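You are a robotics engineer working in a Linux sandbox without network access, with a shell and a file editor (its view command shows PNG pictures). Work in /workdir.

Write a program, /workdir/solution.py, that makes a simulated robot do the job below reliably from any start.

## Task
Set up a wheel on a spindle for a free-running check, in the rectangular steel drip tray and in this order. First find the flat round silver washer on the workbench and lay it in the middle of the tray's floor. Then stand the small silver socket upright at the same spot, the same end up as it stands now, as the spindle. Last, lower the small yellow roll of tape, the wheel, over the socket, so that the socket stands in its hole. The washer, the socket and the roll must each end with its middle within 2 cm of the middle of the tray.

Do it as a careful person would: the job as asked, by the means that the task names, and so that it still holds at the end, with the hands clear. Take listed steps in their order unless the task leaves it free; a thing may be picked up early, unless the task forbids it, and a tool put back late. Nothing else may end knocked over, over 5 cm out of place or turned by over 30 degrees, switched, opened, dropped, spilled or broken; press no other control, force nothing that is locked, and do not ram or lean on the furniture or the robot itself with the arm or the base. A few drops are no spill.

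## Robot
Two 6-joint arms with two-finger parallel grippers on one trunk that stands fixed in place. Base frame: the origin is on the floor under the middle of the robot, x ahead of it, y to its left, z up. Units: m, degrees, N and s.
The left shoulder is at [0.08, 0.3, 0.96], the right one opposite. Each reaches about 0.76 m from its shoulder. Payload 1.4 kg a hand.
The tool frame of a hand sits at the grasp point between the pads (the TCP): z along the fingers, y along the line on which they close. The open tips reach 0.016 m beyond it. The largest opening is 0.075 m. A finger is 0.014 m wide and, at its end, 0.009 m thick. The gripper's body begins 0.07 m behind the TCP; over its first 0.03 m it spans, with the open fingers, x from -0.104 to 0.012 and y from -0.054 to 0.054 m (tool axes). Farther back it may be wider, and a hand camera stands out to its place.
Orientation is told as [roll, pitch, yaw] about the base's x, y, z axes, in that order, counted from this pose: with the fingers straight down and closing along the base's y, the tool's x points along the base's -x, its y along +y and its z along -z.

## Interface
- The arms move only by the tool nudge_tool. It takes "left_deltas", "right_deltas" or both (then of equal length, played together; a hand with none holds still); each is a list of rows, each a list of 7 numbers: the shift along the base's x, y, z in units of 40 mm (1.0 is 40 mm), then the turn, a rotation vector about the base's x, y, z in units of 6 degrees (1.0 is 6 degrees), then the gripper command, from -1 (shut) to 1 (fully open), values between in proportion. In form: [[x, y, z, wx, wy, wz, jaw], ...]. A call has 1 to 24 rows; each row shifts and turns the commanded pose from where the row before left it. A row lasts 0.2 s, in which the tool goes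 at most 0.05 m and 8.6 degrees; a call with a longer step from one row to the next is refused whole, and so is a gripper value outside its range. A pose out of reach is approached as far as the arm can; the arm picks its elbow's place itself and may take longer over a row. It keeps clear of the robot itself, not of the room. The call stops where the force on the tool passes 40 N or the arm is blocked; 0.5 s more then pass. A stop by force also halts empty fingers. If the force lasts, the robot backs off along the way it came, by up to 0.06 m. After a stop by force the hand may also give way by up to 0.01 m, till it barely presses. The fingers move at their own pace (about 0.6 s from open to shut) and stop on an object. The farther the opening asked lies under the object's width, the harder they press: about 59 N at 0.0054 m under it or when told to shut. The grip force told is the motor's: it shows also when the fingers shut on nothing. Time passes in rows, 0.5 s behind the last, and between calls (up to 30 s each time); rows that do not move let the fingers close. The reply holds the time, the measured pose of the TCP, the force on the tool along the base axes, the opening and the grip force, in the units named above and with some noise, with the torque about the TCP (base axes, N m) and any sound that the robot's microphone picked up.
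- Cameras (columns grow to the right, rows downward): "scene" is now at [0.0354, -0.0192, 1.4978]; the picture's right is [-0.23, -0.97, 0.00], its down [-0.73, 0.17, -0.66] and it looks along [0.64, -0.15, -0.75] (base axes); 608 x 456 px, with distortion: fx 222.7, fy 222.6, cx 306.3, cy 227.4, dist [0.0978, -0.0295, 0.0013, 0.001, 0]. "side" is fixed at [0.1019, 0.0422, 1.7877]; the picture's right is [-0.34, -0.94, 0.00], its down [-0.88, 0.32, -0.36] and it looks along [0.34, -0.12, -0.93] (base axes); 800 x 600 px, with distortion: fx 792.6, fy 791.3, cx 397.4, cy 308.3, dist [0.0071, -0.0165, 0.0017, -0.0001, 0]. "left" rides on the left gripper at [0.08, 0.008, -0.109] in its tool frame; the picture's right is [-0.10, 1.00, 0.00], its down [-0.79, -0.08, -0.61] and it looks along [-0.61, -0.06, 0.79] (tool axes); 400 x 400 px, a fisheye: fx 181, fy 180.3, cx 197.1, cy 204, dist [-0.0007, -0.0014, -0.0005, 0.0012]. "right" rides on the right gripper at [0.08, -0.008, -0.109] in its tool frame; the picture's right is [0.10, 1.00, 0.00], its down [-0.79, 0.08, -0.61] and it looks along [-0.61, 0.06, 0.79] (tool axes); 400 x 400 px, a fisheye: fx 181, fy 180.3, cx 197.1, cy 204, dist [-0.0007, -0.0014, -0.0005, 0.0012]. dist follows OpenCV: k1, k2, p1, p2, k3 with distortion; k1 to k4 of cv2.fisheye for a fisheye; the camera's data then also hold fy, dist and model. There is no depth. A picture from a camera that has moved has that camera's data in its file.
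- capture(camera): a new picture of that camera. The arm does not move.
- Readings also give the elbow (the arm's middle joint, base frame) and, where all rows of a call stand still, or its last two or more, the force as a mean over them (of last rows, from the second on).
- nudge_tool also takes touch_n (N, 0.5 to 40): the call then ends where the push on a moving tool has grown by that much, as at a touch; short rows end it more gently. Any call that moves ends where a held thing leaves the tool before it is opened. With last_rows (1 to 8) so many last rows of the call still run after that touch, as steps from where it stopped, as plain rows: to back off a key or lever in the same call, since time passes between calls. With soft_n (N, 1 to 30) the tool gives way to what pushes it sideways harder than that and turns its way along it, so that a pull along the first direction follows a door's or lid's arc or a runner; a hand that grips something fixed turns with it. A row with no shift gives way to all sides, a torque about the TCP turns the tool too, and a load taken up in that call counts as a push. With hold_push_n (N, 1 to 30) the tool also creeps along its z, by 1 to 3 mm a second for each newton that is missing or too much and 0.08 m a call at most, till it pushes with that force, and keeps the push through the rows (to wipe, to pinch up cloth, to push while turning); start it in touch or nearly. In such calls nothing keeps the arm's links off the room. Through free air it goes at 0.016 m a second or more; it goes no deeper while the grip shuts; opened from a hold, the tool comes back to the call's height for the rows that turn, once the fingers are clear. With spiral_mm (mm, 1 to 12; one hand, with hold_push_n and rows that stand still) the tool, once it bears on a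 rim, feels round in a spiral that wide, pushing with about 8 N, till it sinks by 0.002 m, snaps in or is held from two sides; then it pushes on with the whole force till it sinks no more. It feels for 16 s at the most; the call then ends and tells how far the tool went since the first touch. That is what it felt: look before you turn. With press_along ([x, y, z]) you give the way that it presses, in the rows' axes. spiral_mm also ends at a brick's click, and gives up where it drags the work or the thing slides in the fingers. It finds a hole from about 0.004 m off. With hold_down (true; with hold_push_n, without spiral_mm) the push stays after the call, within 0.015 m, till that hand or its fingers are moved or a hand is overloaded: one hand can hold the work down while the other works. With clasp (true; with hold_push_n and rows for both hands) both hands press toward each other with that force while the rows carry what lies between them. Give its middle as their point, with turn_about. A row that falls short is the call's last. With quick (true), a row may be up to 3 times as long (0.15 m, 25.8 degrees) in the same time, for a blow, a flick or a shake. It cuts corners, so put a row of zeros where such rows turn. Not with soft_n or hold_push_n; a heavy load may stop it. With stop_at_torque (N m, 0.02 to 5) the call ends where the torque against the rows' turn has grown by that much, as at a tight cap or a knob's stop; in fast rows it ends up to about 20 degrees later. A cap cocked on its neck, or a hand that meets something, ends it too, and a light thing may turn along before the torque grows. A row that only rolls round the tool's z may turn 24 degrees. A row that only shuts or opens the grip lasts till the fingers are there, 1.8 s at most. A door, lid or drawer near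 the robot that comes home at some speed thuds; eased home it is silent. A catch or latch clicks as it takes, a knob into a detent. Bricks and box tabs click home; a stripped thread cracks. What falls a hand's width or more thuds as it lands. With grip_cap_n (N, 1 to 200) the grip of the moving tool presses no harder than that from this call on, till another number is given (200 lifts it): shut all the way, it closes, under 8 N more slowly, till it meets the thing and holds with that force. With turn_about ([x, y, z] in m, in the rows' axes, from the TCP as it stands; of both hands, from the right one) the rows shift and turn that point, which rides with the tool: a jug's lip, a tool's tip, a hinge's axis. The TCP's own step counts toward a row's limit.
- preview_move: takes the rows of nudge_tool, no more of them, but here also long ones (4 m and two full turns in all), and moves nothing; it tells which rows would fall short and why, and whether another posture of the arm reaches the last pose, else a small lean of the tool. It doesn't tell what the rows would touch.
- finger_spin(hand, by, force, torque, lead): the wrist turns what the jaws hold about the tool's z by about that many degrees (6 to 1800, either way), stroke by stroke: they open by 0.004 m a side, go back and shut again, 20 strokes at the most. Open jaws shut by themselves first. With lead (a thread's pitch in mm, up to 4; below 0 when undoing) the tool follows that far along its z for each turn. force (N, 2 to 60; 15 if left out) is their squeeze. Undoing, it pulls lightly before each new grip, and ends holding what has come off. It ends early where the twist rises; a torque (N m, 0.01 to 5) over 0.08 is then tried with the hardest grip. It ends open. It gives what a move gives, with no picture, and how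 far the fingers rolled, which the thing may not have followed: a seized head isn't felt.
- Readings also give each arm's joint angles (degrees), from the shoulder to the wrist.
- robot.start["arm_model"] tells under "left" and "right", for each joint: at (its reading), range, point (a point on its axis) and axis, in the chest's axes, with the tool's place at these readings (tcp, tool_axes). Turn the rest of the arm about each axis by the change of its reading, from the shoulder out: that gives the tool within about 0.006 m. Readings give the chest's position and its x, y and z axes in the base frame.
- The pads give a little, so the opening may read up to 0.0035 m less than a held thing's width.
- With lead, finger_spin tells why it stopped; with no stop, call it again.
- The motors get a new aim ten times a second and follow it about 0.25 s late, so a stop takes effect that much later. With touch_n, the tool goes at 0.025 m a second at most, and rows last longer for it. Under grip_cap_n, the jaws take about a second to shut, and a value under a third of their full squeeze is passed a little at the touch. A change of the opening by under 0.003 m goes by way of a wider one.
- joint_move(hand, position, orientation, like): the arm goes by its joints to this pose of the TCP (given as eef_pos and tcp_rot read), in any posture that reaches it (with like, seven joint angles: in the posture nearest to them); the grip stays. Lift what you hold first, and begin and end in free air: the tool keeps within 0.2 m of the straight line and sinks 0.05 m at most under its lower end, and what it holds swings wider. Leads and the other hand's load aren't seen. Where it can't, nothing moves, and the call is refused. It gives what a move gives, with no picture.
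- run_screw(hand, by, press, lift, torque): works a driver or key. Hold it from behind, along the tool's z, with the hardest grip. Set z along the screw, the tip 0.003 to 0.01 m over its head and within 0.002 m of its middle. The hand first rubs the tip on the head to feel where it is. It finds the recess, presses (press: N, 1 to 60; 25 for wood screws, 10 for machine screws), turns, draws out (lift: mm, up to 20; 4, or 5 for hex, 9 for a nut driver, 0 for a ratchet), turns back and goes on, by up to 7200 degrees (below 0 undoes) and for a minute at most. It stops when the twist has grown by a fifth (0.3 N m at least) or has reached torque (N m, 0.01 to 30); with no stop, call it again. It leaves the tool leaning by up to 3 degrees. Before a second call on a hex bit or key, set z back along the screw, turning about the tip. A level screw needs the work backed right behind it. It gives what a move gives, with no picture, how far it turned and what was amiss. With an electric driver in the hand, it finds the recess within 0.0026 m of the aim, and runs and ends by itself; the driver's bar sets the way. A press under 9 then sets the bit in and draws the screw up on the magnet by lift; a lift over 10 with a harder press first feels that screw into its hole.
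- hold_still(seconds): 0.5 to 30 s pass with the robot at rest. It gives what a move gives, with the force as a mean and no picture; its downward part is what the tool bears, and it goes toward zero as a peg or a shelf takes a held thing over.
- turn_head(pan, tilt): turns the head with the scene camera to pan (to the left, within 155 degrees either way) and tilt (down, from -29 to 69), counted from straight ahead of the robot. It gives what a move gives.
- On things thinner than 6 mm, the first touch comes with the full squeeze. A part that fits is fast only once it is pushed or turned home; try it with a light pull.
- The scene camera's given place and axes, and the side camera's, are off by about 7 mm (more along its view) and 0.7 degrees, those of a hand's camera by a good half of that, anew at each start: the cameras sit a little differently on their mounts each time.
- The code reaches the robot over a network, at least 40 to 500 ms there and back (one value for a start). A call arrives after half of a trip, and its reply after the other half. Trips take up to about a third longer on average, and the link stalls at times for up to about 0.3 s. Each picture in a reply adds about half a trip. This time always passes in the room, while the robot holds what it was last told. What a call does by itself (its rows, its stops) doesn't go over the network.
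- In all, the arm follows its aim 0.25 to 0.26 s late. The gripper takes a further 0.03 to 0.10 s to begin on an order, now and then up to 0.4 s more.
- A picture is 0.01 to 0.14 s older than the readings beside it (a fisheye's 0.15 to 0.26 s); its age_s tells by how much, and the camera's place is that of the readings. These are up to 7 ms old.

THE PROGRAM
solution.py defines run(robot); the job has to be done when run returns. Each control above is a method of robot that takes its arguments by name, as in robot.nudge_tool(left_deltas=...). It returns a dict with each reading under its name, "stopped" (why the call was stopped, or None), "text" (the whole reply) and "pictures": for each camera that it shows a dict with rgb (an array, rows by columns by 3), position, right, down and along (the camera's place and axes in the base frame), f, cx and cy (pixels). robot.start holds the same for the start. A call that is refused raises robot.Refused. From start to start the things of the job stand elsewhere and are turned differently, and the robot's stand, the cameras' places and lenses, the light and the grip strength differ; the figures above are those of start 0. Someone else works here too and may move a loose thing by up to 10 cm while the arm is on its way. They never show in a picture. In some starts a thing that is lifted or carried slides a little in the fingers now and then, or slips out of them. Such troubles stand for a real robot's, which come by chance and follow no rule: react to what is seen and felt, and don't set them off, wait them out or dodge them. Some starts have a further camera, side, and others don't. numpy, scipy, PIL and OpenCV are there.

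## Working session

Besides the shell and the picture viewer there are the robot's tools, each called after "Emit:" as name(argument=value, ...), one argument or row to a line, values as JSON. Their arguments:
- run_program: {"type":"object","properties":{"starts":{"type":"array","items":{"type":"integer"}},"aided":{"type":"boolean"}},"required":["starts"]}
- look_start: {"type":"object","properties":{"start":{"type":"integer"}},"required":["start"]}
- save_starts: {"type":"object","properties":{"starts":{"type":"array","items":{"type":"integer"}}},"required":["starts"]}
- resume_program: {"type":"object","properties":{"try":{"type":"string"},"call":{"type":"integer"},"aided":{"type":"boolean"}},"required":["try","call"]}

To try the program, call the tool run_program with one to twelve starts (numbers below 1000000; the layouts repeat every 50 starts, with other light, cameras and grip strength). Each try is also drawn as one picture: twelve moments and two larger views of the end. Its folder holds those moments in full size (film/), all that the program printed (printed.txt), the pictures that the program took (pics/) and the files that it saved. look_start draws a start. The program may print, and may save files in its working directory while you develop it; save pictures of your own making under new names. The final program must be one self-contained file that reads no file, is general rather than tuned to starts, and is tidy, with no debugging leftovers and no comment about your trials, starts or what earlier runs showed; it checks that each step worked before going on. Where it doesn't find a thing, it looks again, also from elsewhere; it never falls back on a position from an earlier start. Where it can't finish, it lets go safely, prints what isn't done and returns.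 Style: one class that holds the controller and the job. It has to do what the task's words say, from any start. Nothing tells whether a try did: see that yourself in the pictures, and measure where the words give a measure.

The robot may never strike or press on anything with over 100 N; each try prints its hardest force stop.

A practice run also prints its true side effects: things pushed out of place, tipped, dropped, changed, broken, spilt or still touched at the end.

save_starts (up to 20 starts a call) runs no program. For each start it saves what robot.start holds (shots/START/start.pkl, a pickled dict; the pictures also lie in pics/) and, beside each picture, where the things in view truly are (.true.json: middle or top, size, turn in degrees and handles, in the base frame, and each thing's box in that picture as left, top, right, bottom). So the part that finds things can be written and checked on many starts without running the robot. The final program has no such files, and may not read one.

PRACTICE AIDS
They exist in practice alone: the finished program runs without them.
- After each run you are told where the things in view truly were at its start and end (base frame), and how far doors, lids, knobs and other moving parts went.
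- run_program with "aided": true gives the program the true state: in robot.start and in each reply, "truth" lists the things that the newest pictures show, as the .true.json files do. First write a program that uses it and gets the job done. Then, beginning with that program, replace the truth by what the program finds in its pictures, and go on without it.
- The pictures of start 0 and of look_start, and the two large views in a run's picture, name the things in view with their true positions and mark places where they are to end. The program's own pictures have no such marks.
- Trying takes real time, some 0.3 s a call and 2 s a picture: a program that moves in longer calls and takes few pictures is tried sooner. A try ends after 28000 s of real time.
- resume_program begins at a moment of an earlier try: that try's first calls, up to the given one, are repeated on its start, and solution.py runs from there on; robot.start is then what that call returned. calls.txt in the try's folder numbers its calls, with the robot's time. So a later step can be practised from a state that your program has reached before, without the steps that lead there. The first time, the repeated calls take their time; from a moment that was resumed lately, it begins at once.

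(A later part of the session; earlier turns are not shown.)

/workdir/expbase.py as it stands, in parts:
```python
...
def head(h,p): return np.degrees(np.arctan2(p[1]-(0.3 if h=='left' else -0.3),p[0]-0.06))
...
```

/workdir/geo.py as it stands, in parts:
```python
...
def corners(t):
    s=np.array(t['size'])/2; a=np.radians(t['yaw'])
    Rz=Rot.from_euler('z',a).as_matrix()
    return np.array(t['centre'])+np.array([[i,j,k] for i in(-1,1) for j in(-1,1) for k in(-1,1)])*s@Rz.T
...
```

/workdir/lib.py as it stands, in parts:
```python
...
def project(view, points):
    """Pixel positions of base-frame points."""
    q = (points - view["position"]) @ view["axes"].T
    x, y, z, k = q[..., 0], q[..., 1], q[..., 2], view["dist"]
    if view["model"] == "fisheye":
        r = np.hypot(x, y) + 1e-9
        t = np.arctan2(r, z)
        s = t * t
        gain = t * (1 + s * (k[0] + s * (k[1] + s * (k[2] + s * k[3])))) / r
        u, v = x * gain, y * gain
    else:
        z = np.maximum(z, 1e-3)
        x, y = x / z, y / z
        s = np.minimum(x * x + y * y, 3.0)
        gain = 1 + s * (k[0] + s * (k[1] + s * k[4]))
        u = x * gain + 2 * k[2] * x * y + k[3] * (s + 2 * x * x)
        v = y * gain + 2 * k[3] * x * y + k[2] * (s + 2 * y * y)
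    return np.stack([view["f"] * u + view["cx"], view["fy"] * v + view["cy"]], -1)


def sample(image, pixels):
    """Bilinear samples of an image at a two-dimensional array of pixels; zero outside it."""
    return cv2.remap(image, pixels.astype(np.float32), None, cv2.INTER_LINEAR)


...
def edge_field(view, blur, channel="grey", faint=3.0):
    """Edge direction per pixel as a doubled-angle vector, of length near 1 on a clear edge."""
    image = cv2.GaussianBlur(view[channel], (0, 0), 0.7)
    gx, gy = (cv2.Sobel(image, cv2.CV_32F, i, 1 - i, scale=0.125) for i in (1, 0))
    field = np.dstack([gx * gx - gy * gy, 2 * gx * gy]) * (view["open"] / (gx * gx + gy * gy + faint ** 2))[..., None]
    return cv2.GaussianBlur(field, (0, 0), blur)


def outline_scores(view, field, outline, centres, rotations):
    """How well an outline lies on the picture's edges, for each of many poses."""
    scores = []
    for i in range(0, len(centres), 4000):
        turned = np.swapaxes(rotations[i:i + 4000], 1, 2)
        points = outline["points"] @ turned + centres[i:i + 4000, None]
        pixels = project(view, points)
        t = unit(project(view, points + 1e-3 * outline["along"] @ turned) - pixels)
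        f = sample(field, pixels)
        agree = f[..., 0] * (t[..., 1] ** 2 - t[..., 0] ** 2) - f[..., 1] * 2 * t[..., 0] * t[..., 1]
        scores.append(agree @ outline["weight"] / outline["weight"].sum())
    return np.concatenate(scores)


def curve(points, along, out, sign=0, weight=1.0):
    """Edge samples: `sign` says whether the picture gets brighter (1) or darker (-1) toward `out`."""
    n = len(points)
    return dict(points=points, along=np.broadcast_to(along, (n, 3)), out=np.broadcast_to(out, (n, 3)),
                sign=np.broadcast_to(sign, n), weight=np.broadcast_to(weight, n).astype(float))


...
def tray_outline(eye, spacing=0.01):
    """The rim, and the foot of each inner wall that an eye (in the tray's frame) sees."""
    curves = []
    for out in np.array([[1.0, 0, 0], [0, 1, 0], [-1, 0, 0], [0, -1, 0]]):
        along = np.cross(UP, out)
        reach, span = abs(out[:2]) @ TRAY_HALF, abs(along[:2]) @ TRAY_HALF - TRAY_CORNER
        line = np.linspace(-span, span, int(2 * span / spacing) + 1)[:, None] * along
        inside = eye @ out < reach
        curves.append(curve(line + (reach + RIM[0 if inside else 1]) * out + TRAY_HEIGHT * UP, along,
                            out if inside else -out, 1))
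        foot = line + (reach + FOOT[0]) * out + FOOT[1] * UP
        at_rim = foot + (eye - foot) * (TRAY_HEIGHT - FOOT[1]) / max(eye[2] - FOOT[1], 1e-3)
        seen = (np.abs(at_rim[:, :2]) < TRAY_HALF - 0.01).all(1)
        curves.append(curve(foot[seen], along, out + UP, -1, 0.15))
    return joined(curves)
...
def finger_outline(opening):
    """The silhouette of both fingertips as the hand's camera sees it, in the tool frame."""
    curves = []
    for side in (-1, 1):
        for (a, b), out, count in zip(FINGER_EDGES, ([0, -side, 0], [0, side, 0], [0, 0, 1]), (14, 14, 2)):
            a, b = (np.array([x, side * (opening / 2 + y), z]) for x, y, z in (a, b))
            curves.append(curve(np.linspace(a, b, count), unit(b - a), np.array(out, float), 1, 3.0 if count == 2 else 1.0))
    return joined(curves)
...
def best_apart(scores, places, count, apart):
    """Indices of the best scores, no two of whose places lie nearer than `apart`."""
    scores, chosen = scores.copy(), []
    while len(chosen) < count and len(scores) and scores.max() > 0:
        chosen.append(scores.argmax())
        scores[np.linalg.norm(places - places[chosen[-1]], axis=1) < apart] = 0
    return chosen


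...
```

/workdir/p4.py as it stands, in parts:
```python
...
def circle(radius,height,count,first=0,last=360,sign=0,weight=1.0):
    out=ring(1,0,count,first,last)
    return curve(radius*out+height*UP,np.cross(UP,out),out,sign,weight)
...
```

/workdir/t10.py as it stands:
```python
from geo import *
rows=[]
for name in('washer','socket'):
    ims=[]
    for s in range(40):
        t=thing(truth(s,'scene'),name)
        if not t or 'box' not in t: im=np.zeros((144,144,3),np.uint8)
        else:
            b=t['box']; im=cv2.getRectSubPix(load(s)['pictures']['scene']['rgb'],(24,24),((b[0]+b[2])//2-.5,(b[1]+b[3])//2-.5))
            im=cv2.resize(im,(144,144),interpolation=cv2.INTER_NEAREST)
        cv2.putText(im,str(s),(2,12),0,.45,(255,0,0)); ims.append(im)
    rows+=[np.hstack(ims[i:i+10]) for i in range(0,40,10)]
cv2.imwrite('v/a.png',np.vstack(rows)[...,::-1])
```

```bash
cd /workdir && mkdir -p old && mv t[1-9].py t10.py e[234].py lev.py expbase.py old/ && cp lib.py old/ && cat > s_geo.py <<'EOF'
"""Stacks a washer, a socket and a roll of tape in the middle of the drip tray.

The scene camera gives a rough map of the bench. The hand cameras then measure each part, and
the tray serves them as a landmark that corrects the arms' readings. A part's "spot" is the
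middle of its underside. Lengths are in metres and angles in radians.
"""
from types import SimpleNamespace

import cv2
import numpy as np
from scipy.spatial.transform import Rotation

UP = np.array([0.0, 0.0, 1.0])

# The work. Parts are listed in the order in which they go into the tray; `grip` is the height
# of the fingertips' middle over a part's underside, `seat` that of the part over the tray's floor.
BENCH_Z = 0.85
TRAY_HALF, TRAY_CORNER, TRAY_HEIGHT, TRAY_FLOOR = np.array([0.14, 0.10]), 0.015, 0.05, 0.004
PARTS = {
    "washer": SimpleNamespace(radius=0.012, bore=0.0065, height=0.0025, opening=0.038, grip=0.0065, seat=0.0),
    "socket": SimpleNamespace(radius=0.009, bore=0.0062, height=0.028, opening=0.036, grip=0.013, seat=0.0025),
    "tape": SimpleNamespace(radius=0.031, bore=0.0175, height=0.019, opening=0.075, grip=0.0105, seat=0.0),
}
HOVER = 0.075
CELL = 0.005
MAP_X, MAP_Y = np.arange(0.25, 0.95, CELL), np.arange(-0.7, 0.7, CELL)

# The robot. Shapes are in the tool frame, with a finger's y counted from its pad.
SHOULDERS = {"left": np.array([0.06, 0.3, 0.96]), "right": np.array([0.06, -0.3, 0.96])}
UPPER_ARM, FOREARM, WRIST, ELBOW_STRAIGHT = 0.264, 0.2523, 0.074, 0.24
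JOINT_FRICTION = np.radians([0.17, 0.65, 0.4, 0.28, 0.15, 0.1])
FINGERS_DOWN = np.diag([-1.0, 1.0, -1.0])
FULL_OPENING, TIP, TIP_RADIUS = 0.075, 0.0095, 0.0065
FINGER_EDGES = [[(0.0025, 0, 0.0158), (-0.0165, 0, 0.0038)], [(0.0055, 0.0035, 0.0133), (0.0055, 0.0072, -0.0082)],
                [(0.0045, 0.001, 0.0168), (0.0045, 0.002, 0.0168)]]
FINGER_HULLS = [[(0.0045, 0, 0.017), (0.0045, 0.003, 0.017), (0.0055, 0.0072, -0.008), (-0.0165, 0, 0.0038), (-0.05, 0, -0.03)],
                [(0.0055, 0.0072, -0.008), (0.0055, 0.026, -0.055), (0.0055, 0.022, -0.07), (-0.09, 0, -0.07), (-0.05, 0, -0.03)]]
BODY_HULL = [(x, y, z) for x in (0.012, -0.1) for y in (-0.048, 0.048) for z in (-0.067, -0.09)]
FINGER_BALLS = [(0, 0.004, TIP, TIP_RADIUS), (0, 0.005, -0.008, 0.007), (-0.003, 0.009, -0.03, 0.009), (-0.005, 0.015, -0.052, 0.011),
                (-0.02, 0.004, -0.006, 0.006), (-0.04, 0.005, -0.028, 0.007), (-0.065, 0.006, -0.052, 0.008)]
BODY_BALLS = [(x, y, -0.085, 0.018) for x in (-0.004, -0.046, -0.088) for y in (-0.04, 0, 0.04)] + [(-0.044, 0, -0.14, 0.04)]
CAMERA_BALLS = [(0.02, 0, -0.112, 0.011), (0.04, 0, -0.112, 0.011), (0.06, 0, -0.112, 0.011), (0.087, 0, -0.118, 0.021)]
LEANS, TURNS = np.radians(np.arange(0, 57, 4)), np.radians(np.arange(-70, 71, 10))


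# ---------------------------------------------------------------- geometry

def turn(rotvec):
    return Rotation.from_rotvec(np.reshape(rotvec, (-1, 3))).as_matrix().reshape(np.shape(rotvec) + (3,))


def rotvec_of(matrix):
    return Rotation.from_matrix(matrix).as_rotvec()


def yaw_matrix(angle):
    return turn(np.asarray(angle, float)[..., None] * UP)


def bearing(v):
    return np.arctan2(v[..., 1], v[..., 0])


def level_distance(a, b):
    return np.linalg.norm((a - b)[..., :2], axis=-1)


def unit(v):
    return v / (np.linalg.norm(v, axis=-1, keepdims=True) + 1e-12)


def dot(a, b):
    return (a * b).sum(-1)


def grid(*axes):
    return np.stack(np.meshgrid(*axes, indexing="ij"), -1).reshape(-1, len(axes))


def ring(radius, height, count, first=0, last=360):
    """Points on a level circle, or on its arc between two angles in degrees."""
    angles = np.radians(first + (np.arange(count) + 0.5) * (last - first) / count)
    return np.c_[radius * np.cos(angles), radius * np.sin(angles), np.full(count, height)]


def tool_axes(heading, lean):
    """Fingers that close along a level line and point forward of straight down by `lean`."""
    return yaw_matrix(heading) @ turn(np.asarray(lean)[..., None] * [0, -1, 0]) @ FINGERS_DOWN


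def grip_position(name, spot, axes):
    """Where the TCP is when the fingers hold a part at this spot."""
    return spot + PARTS[name].grip * UP - TIP * axes[..., 2]


def arm_joints(hand, tcp, axes):
    """The six joint angles for a tool pose, and the distance from shoulder to wrist."""
    x, y, z = np.moveaxis(axes, -1, 0)
    cross_point = tcp - 0.1664 * z - 0.044 * x - SHOULDERS[hand]
    outward = unit(cross_point * [1, 1, 0])
    sideways = np.cross(UP, outward)
    link = unit(z - dot(z, sideways)[..., None] * sideways)
    wrist = cross_point - WRIST * link
    ahead, above = dot(wrist, outward) - 0.02, wrist[..., 2]
    stretch = np.hypot(ahead, above)
    bend = np.arccos(np.clip((stretch ** 2 - UPPER_ARM ** 2 - FOREARM ** 2) / (2 * UPPER_ARM * FOREARM), -0.999, 0.999))
    shoulder = np.arctan2(ahead, above) - np.arctan2(FOREARM * np.sin(bend), UPPER_ARM + FOREARM * np.cos(bend))
    elbow = bend + ELBOW_STRAIGHT
    pitch = np.arctan2(-link[..., 2], dot(link, outward)) + np.pi / 2 - shoulder - elbow
    hinge = np.cross(link, sideways)
    roll = np.arctan2(dot(hinge, y), -dot(hinge, x))
    return np.stack([bearing(cross_point), shoulder, elbow, pitch, np.arcsin(dot(z, sideways)), roll], -1), stretch


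def hand_balls(opening):
    """Balls (x, y, z, radius) that cover the hand, those of its camera last."""
    fingers = [(x, side * (opening / 2 + y), z, r) for side in (-1, 1) for x, y, z, r in FINGER_BALLS]
    return np.array(fingers + BODY_BALLS + CAMERA_BALLS)


def map_value(layer, points):
    rows = np.clip(np.round((points[..., 0] - MAP_X[0]) / CELL).astype(int), 0, len(MAP_X) - 1)
    cols = np.clip(np.round((points[..., 1] - MAP_Y[0]) / CELL).astype(int), 0, len(MAP_Y) - 1)
    return layer[rows, cols]
EOF
cat > s_vis.py <<'EOF'


# ---------------------------------------------------------------- pictures

def make_view(picture):
    """A picture with its camera's pose, its grey and yellow channels and a mask of usable pixels."""
    rgb = picture["rgb"].astype(np.float32)
    warm = np.minimum(rgb[..., 0], rgb[..., 1])
    rows, cols = warm.shape
    usable = np.zeros((rows, cols), np.float32)
    if picture["model"] == "fisheye":
        cv2.circle(usable, (cols // 2, rows // 2 + 1), cols // 2 - 7, 1, -1)
    else:
        usable[2:-2, 2:-2] = 1
    return dict(picture, position=np.array(picture["position"], float), usable=usable,
                axes=np.array([picture[key] for key in ("right", "down", "along")]),
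                grey=cv2.cvtColor(rgb, cv2.COLOR_RGB2GRAY), yellow=255 * (warm - rgb[..., 2]) / (warm + 30))


def project(view, points):
    """Pixel positions of points."""
    q = (points - view["position"]) @ view["axes"].T
    x, y, z, k = q[..., 0], q[..., 1], q[..., 2], view["dist"]
    if view["model"] == "fisheye":
        r = np.hypot(x, y) + 1e-9
        t = np.arctan2(r, z)
        s = t * t
        gain = t * (1 + s * (k[0] + s * (k[1] + s * (k[2] + s * k[3])))) / r
        u, v = x * gain, y * gain
    else:
        z = np.maximum(z, 1e-3)
        x, y = x / z, y / z
        s = np.minimum(x * x + y * y, 3.0)
        gain = 1 + s * (k[0] + s * (k[1] + s * k[4]))
        u = x * gain + 2 * k[2] * x * y + k[3] * (s + 2 * x * x)
        v = y * gain + 2 * k[3] * x * y + k[2] * (s + 2 * y * y)
    return np.stack([view["f"] * u + view["cx"], view["fy"] * v + view["cy"]], -1)


def sample(image, pixels):
    """Bilinear samples of an image at a two-dimensional array of pixels; zero outside it."""
    return cv2.remap(image, pixels.astype(np.float32), None, cv2.INTER_LINEAR)


def silhouette(view, corners):
    """The pixels that a convex body covers."""
    edges = np.linspace(corners[:, None], corners[None], 6).reshape(-1, 3)
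    mask = np.zeros(view["grey"].shape, np.float32)
    return cv2.fillConvexPoly(mask, cv2.convexHull(np.round(project(view, edges)).astype(np.int32)), 1)


def hide(view, bodies):
    """The same view without the pixels that these convex bodies cover."""
    return dict(view, usable=np.prod([view["usable"]] + [1 - silhouette(view, body) for body in bodies], 0))


def hand_bodies(tcp, axes, opening):
    fingers = [[(x, side * (opening / 2 + y), z) for x, y, z in hull] for side in (-1, 1) for hull in FINGER_HULLS]
    return [np.array(hull) @ axes.T + tcp for hull in fingers + [BODY_HULL]]


def part_body(name, spot, margin=0.001):
    part = PARTS[name]
    return np.vstack([ring(part.radius + margin, height, 16) for height in (0, part.height)]) + spot


def tray_body(tray, margin=0.005):
    return grid([-1, 1], [-1, 1], [0, 1]) * [*(TRAY_HALF + margin), TRAY_HEIGHT] @ tray.rotation.T + tray.centre


# ---------------------------------------------------------------- outlines and their fit

def curve(points, along, out, sign=0, weight=1.0):
    """Edge samples: `sign` says whether the picture gets brighter (1) or darker (-1) toward `out`."""
    n = len(points)
    return dict(points=points, along=np.broadcast_to(along, (n, 3)), out=np.broadcast_to(out, (n, 3)),
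                sign=np.full(n, sign), weight=np.full(n, weight))


def joined(curves):
    return {key: np.concatenate([c[key] for c in curves]) for key in curves[0]}


def arc(radius, height, count, first=0, last=360, weight=1.0):
    out = ring(1, 0, count, first, last)
    return curve(radius * out + height * UP, np.cross(UP, out), out, 0, weight)


def tray_outline(eye, spacing=0.01):
    """The rim, and the foot of each inner wall that an eye (in the tray's frame) sees."""
    curves = []
    for out in ring(1, 0, 4, -45, 315):
        along = np.cross(UP, out)
        reach, span = abs(out[:2]) @ TRAY_HALF, abs(along[:2]) @ TRAY_HALF - TRAY_CORNER
        line = np.linspace(-span, span, int(2 * span / spacing) + 1)[:, None] * along
        inset, inward = (0.0015, -1) if eye @ out < reach else (0, 1)
        curves.append(curve(line + (reach - inset) * out + TRAY_HEIGHT * UP, along, -inward * out, 1))
        foot = line + (reach - 0.004) * out + 0.008 * UP
        at_rim = foot + (eye - foot) * (TRAY_HEIGHT - 0.008) / max(eye[2] - 0.008, 1e-3)
        seen = (np.abs(at_rim[:, :2]) < TRAY_HALF - 0.01).all(1)
        curves.append(curve(foot[seen], along, out + UP, -1, 0.15))
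    return joined(curves)


def part_outline(name, eye):
    """The edges of an upright hollow cylinder that an eye (in the part's frame) sees."""
    part = PARTS[name]
    toward = np.degrees(bearing(eye))
    half = np.degrees(np.arccos(min(part.radius / np.hypot(*eye[:2]), 1)))
    curves = [arc(part.radius, part.height, 14, toward + half, toward + 360 - half), arc(part.bore, part.height, 18),
              arc(part.radius, part.height, 12, toward - half, toward + half, 0.4),
              arc(part.radius, 0, 14, toward - half, toward + half)]
    count = round(3 * part.height / part.radius)
    for out in ring(1, 0, 2, toward - 2 * half, toward + 2 * half):
        curves.append(curve(part.radius * out + (np.arange(count)[:, None] + 0.5) / count * part.height * UP, UP, out))
    return joined(curves)


def finger_outline(opening):
    """The silhouette of both fingertips as the hand's camera sees it, in the tool frame."""
    curves = []
    for side in (-1, 1):
        for ends, out, count, weight in zip(FINGER_EDGES, ([0, -side, 0], [0, side, 0], UP), (14, 14, 2), (1.0, 1.0, 3.0)):
            a, b = (np.array([x, side * (opening / 2 + y), z]) for x, y, z in ends)
            curves.append(curve(np.linspace(a, b, count), unit(b - a), np.array(out, float), 1, weight))
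    return joined(curves)


def edge_field(view, blur, channel="grey", faint=3.0):
    """Edge direction per pixel as a doubled-angle vector, of length near 1 on a clear edge."""
    image = cv2.GaussianBlur(view[channel], (0, 0), 0.7)
    gx, gy = (cv2.Sobel(image, cv2.CV_32F, i, 1 - i, scale=0.125) for i in (1, 0))
    field = np.dstack([gx * gx - gy * gy, 2 * gx * gy]) * (view["usable"] / (gx * gx + gy * gy + faint ** 2))[..., None]
    return cv2.GaussianBlur(field, (0, 0), blur)


def outline_scores(view, field, outline, centres, rotations):
    """How well an outline lies on the picture's edges, for each of many poses."""
    scores = []
    for i in range(0, len(centres), 4000):
        turned = np.swapaxes(rotations[i:i + 4000], 1, 2)
        points = outline["points"] @ turned + centres[i:i + 4000, None]
        pixels = project(view, points)
        t = unit(project(view, points + 1e-3 * outline["along"] @ turned) - pixels)
        f = sample(field, pixels)
        agree = f[..., 0] * (t[..., 1] ** 2 - t[..., 0] ** 2) - f[..., 1] * 2 * t[..., 0] * t[..., 1]
        scores.append(agree @ outline["weight"] / outline["weight"].sum())
    return np.concatenate(scores)


def match_edges(view, channel, outline, centre, rotation, reach):
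    """For each outline sample the best edge within `reach` pixels: its pixel, normal, strength and visibility."""
    points = outline["points"] @ rotation.T + centre
    pixels = project(view, points)
    along = unit(project(view, points + 1e-3 * outline["along"] @ rotation.T) - pixels)
    normal = along[:, ::-1] * [1, -1]
    outward = project(view, points + 1e-3 * outline["out"] @ rotation.T) - pixels
    normal *= np.where(dot(normal, outward) < 0, -1, 1)[:, None]
    steps = np.arange(-reach - 1, reach + 1.01, 0.25)
    line = pixels[:, None] + steps[:, None] * normal[:, None]
    profile = sum(sample(view[channel], line + k * along[:, None]) for k in (-1, 0, 1)) / 3
    slope, steps = (profile[:, 6:] - profile[:, :-6]) / 1.5, steps[3:-3]
    sign = outline["sign"][:, None]
    slope = np.where(sign == 0, np.abs(slope), slope * sign)
    mid = slope[:, 1:-1]
    peaks = np.where((mid >= slope[:, :-2]) & (mid > slope[:, 2:]), np.maximum(mid, 0), 0)
    best = (np.sqrt(peaks) * np.exp(-0.5 * (steps[1:-1] / reach) ** 2)).argmax(1)
    rows = np.arange(len(best))
    before, peak, after = (slope[rows, best + k] for k in (0, 1, 2))
    offset = steps[best + 1] + 0.125 * np.clip((after - before) / (2 * peak - before - after + 1e-6), -1, 1)
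    seen = sample(view["usable"], line).min(1) > 0.5
    return pixels + offset[:, None] * normal, normal, peaks[rows, best] * seen, seen


def fit_pose(view, outline_for, centre, rotation, spread, reaches, channel="grey", start=np.zeros(6), pivot=None, faint=4.0):
    """Refine a rigid pose on the picture's edges. `spread` is the prior's deviation in shift (3) and turn (3)."""
    pivot = centre if pivot is None else pivot
    prior = np.diag(np.asarray(spread, float) ** -2.0)
    change = np.array(start, float)

    def posed(x):
        return pivot + turn(x[3:]) @ (centre - pivot) + x[:3], turn(x[3:]) @ rotation

    def misses(x):
        c, r = posed(x)
        return dot(project(view, outline["points"] @ r.T + c) - found, normal)

    for reach in reaches:
        at, turned = posed(change)
        outline = outline_for((view["position"] - at) @ turned)
        found, normal, strength, seen = match_edges(view, channel, outline, at, turned, reach)
        trust = outline["weight"] * strength ** 2 / (strength ** 2 + faint ** 2)
        miss = misses(change)
        jacobian = np.stack([(misses(change + 1e-5 * e) - miss) / 1e-5 for e in np.eye(6)], 1)
        step = np.zeros(6)
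        for _ in range(4):
            w = trust / (1 + ((miss + jacobian @ step) / (0.35 * reach)) ** 2) ** 2
            step = -np.linalg.solve(jacobian.T @ (w[:, None] * jacobian) + prior, jacobian.T @ (w * miss) + prior @ change)
        change = change + step
    hits = trust @ np.exp(-0.5 * (misses(change) / 0.6) ** 2)
    visible = outline["weight"] @ seen
    at, turned = posed(change)
    return SimpleNamespace(centre=at, rotation=turned, change=change, merit=hits - 0.5 * change @ prior @ change,
                           support=hits / max(visible, 1e-6), shown=visible / outline["weight"].sum())


def best_apart(scores, places, count, apart):
    """Indices of the best scores, no two of whose places lie nearer than `apart`."""
    scores, chosen = scores.copy(), []
    while len(chosen) < count and len(scores) and scores.max() > -1:
        chosen.append(scores.argmax())
        scores[np.linalg.norm(places - places[chosen[-1]], axis=1) < apart] = -1
    return chosen


def facing(view, spots):
    return yaw_matrix(bearing(view["position"] - spots))


def search_tray(view):
    """The best fit of the tray anywhere on the bench."""
    poses = grid(np.arange(0.3, 0.76, 0.012), np.arange(-0.45, 0.45, 0.012), np.radians(np.arange(0, 180, 6)))
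    centres = np.c_[poses[:, :2], np.full(len(poses), BENCH_Z)]
    outline = tray_outline(UP, 0.025)
    rim = {key: value[outline["weight"] == 1] for key, value in outline.items()}
    scores = outline_scores(view, edge_field(view, 1.8, faint=8), rim, centres, yaw_matrix(poses[:, 2]))
    fits = [fit_pose(view, tray_outline, centres[i], yaw_matrix(poses[i, 2]), [0.02, 0.02, 0.008, 0.012, 0.012, 0.1],
                     (4, 3, 2, 2, 1.5, 1.5)) for i in best_apart(scores, poses * [1, 1, 0.15], 8, 0.02)]
    return max(fits, key=lambda fit: fit.merit)


def track_tray(view, tray, tcp, spread):
    """The tray's pose in the view of a hand whose own pose is off by about `spread`."""
    draws = np.random.default_rng(0).normal(size=(6000, 6)) * spread
    turns = turn(draws[:, 3:])
    outline = tray_outline((view["position"] - tray.centre) @ tray.rotation, 0.02)
    scores = outline_scores(view, edge_field(view, 2.5, faint=8), outline,
                            tcp + turns @ (tray.centre - tcp) + draws[:, :3], turns @ tray.rotation)
    starts = [np.zeros(6), *draws[np.argsort(-scores)[:8]]]
    fits = [fit_pose(view, tray_outline, tray.centre, tray.rotation, spread, (8, 6, 4, 3, 2, 2, 1.5), start=start, pivot=tcp)
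            for start in starts]
    return max(fits, key=lambda fit: fit.merit)


def fit_fingers(view, opening):
    """Where the fingers appear, against where they should, in a view given in the tool frame."""
    outline = finger_outline(opening)
    ray = unit(TIP * UP - view["position"])
    across = np.arange(-0.012, 0.0121, 0.001)
    shifts = grid(across, across, np.arange(-0.006, 0.0061, 0.003)) @ np.array([[0, 1, 0], np.cross(ray, [0, 1, 0]), ray])
    points, shade = outline["points"] + shifts[:, None], np.log(view["grey"] + 10)
    outside, inside = (sample(shade, project(view, points + gap * outline["out"])) for gap in (0.002, -0.002))
    best = shifts[(np.minimum(outside - inside, 0.6) @ outline["weight"]).argmax()]
    return fit_pose(view, lambda eye: outline, np.zeros(3), np.eye(3), [0.004] * 3 + [1e-5] * 3, (3, 2, 1.5, 1.5),
                    start=[*best, 0, 0, 0], faint=10)


def fit_part(view, name, spots, spread):
    """The best fit of an upright part's outline near any of these spots."""
    channel, blur, reaches = ("yellow", 1.5, (3, 2, 1.5, 1.5)) if name == "tape" else ("grey", 0.6, (1.5, 1.5, 1, 1))
    outline = part_outline(name, np.array([0.15, 0, 0.15]))
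    scores = outline_scores(view, edge_field(view, blur, channel), outline, spots, facing(view, spots))
    fits = []
    for i in best_apart(scores, spots, 5, 0.004):
        fits.append(fit_pose(view, lambda eye: part_outline(name, eye), spots[i], np.eye(3), spread, reaches, channel, faint=3))
        fits[-1].score = scores[i]
    return max(fits, key=lambda fit: fit.merit)


def spots_around(spot, within, step=0.0015):
    offsets = np.arange(-within, within + step, step)
    spots = spot + grid(offsets, offsets, [0])
    return spots[level_distance(spots, spot) <= within]


# ---------------------------------------------------------------- the bench from afar

def shade_pattern(name):
    """Points on and around a part that faces along x, and how light each looks from the head."""
    part = PARTS[name]
    r, h = part.radius, part.height
    if name == "socket":
        side = np.vstack([ring(r, z, 2, -50, 50) for z in (0.005, 0.01, 0.015, 0.02)])
        zones = [(ring(0.003, h, 6), -1), (side, -0.45)]
    else:
        zones = [(ring((r + part.bore) / 2, h, 14), 1), (ring(part.bore / 4, h, 4), 0)]
    for gap in (0.006, 0.012):
        zones += [(ring(r + gap, 0, 5, -90, 90), 0), (ring(r + gap, h, 5, 90, 270), 0), (ring(r + gap, h / 2, 2), 0)]
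    return np.vstack([points for points, _ in zones]), np.concatenate([np.full(len(points), shade) for points, shade in zones])


def shade_scores(view, name, spots):
    """The correlation of the picture with a part's pattern of light and dark, at each spot."""
    points, shades = shade_pattern(name)
    channel, noise = ("yellow", 15) if name == "tape" else ("grey", 3)
    image, scores = cv2.GaussianBlur(view[channel], (0, 0), 0.4), []
    for some in np.array_split(spots, len(spots) // 8000 + 1):
        seen = sample(image, project(view, points @ np.swapaxes(facing(view, some), 1, 2) + some[:, None]))
        seen -= seen.mean(1, keepdims=True)
        scores.append(seen @ unit(shades - shades.mean()) / np.sqrt(dot(seen, seen) + len(shades) * noise ** 2))
    return np.concatenate(scores)


def map_pixels(view):
    return project(view, grid(MAP_X, MAP_Y, [BENCH_Z]).reshape(len(MAP_X), len(MAP_Y), 3))


def bare_bench(view, tray):
    """The map cells that show bare bench: the wide, smooth patches that reach the tray."""
    pixels = map_pixels(view)
    shade = np.log(cv2.medianBlur(view["rgb"], 3).astype(np.float32) + 20)
    contrast = cv2.morphologyEx(shade, cv2.MORPH_GRADIENT, np.ones((3, 3))).max(2)
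    behind_tray = sample(silhouette(view, tray_body(tray)), pixels)
    smooth = (sample(contrast, pixels) < 0.08) & (behind_tray == 0) & (sample(view["usable"], pixels) > 0)
    smooth = cv2.morphologyEx(smooth.astype(np.uint8), cv2.MORPH_OPEN, cv2.getStructuringElement(cv2.MORPH_ELLIPSE, (7, 7)))
    count, patches = cv2.connectedComponents(smooth, connectivity=4)
    beside_tray = cv2.dilate(behind_tray, np.ones((1, 21))) > 0
    return np.isin(patches, [k for k in range(1, count) if (patches[beside_tray] == k).any() and (patches == k).sum() > 600])


def distance_to(cells):
    return CELL * cv2.distanceTransform((~cells).astype(np.uint8), cv2.DIST_L2, 5)
EOF
```

```text
(no output)
```

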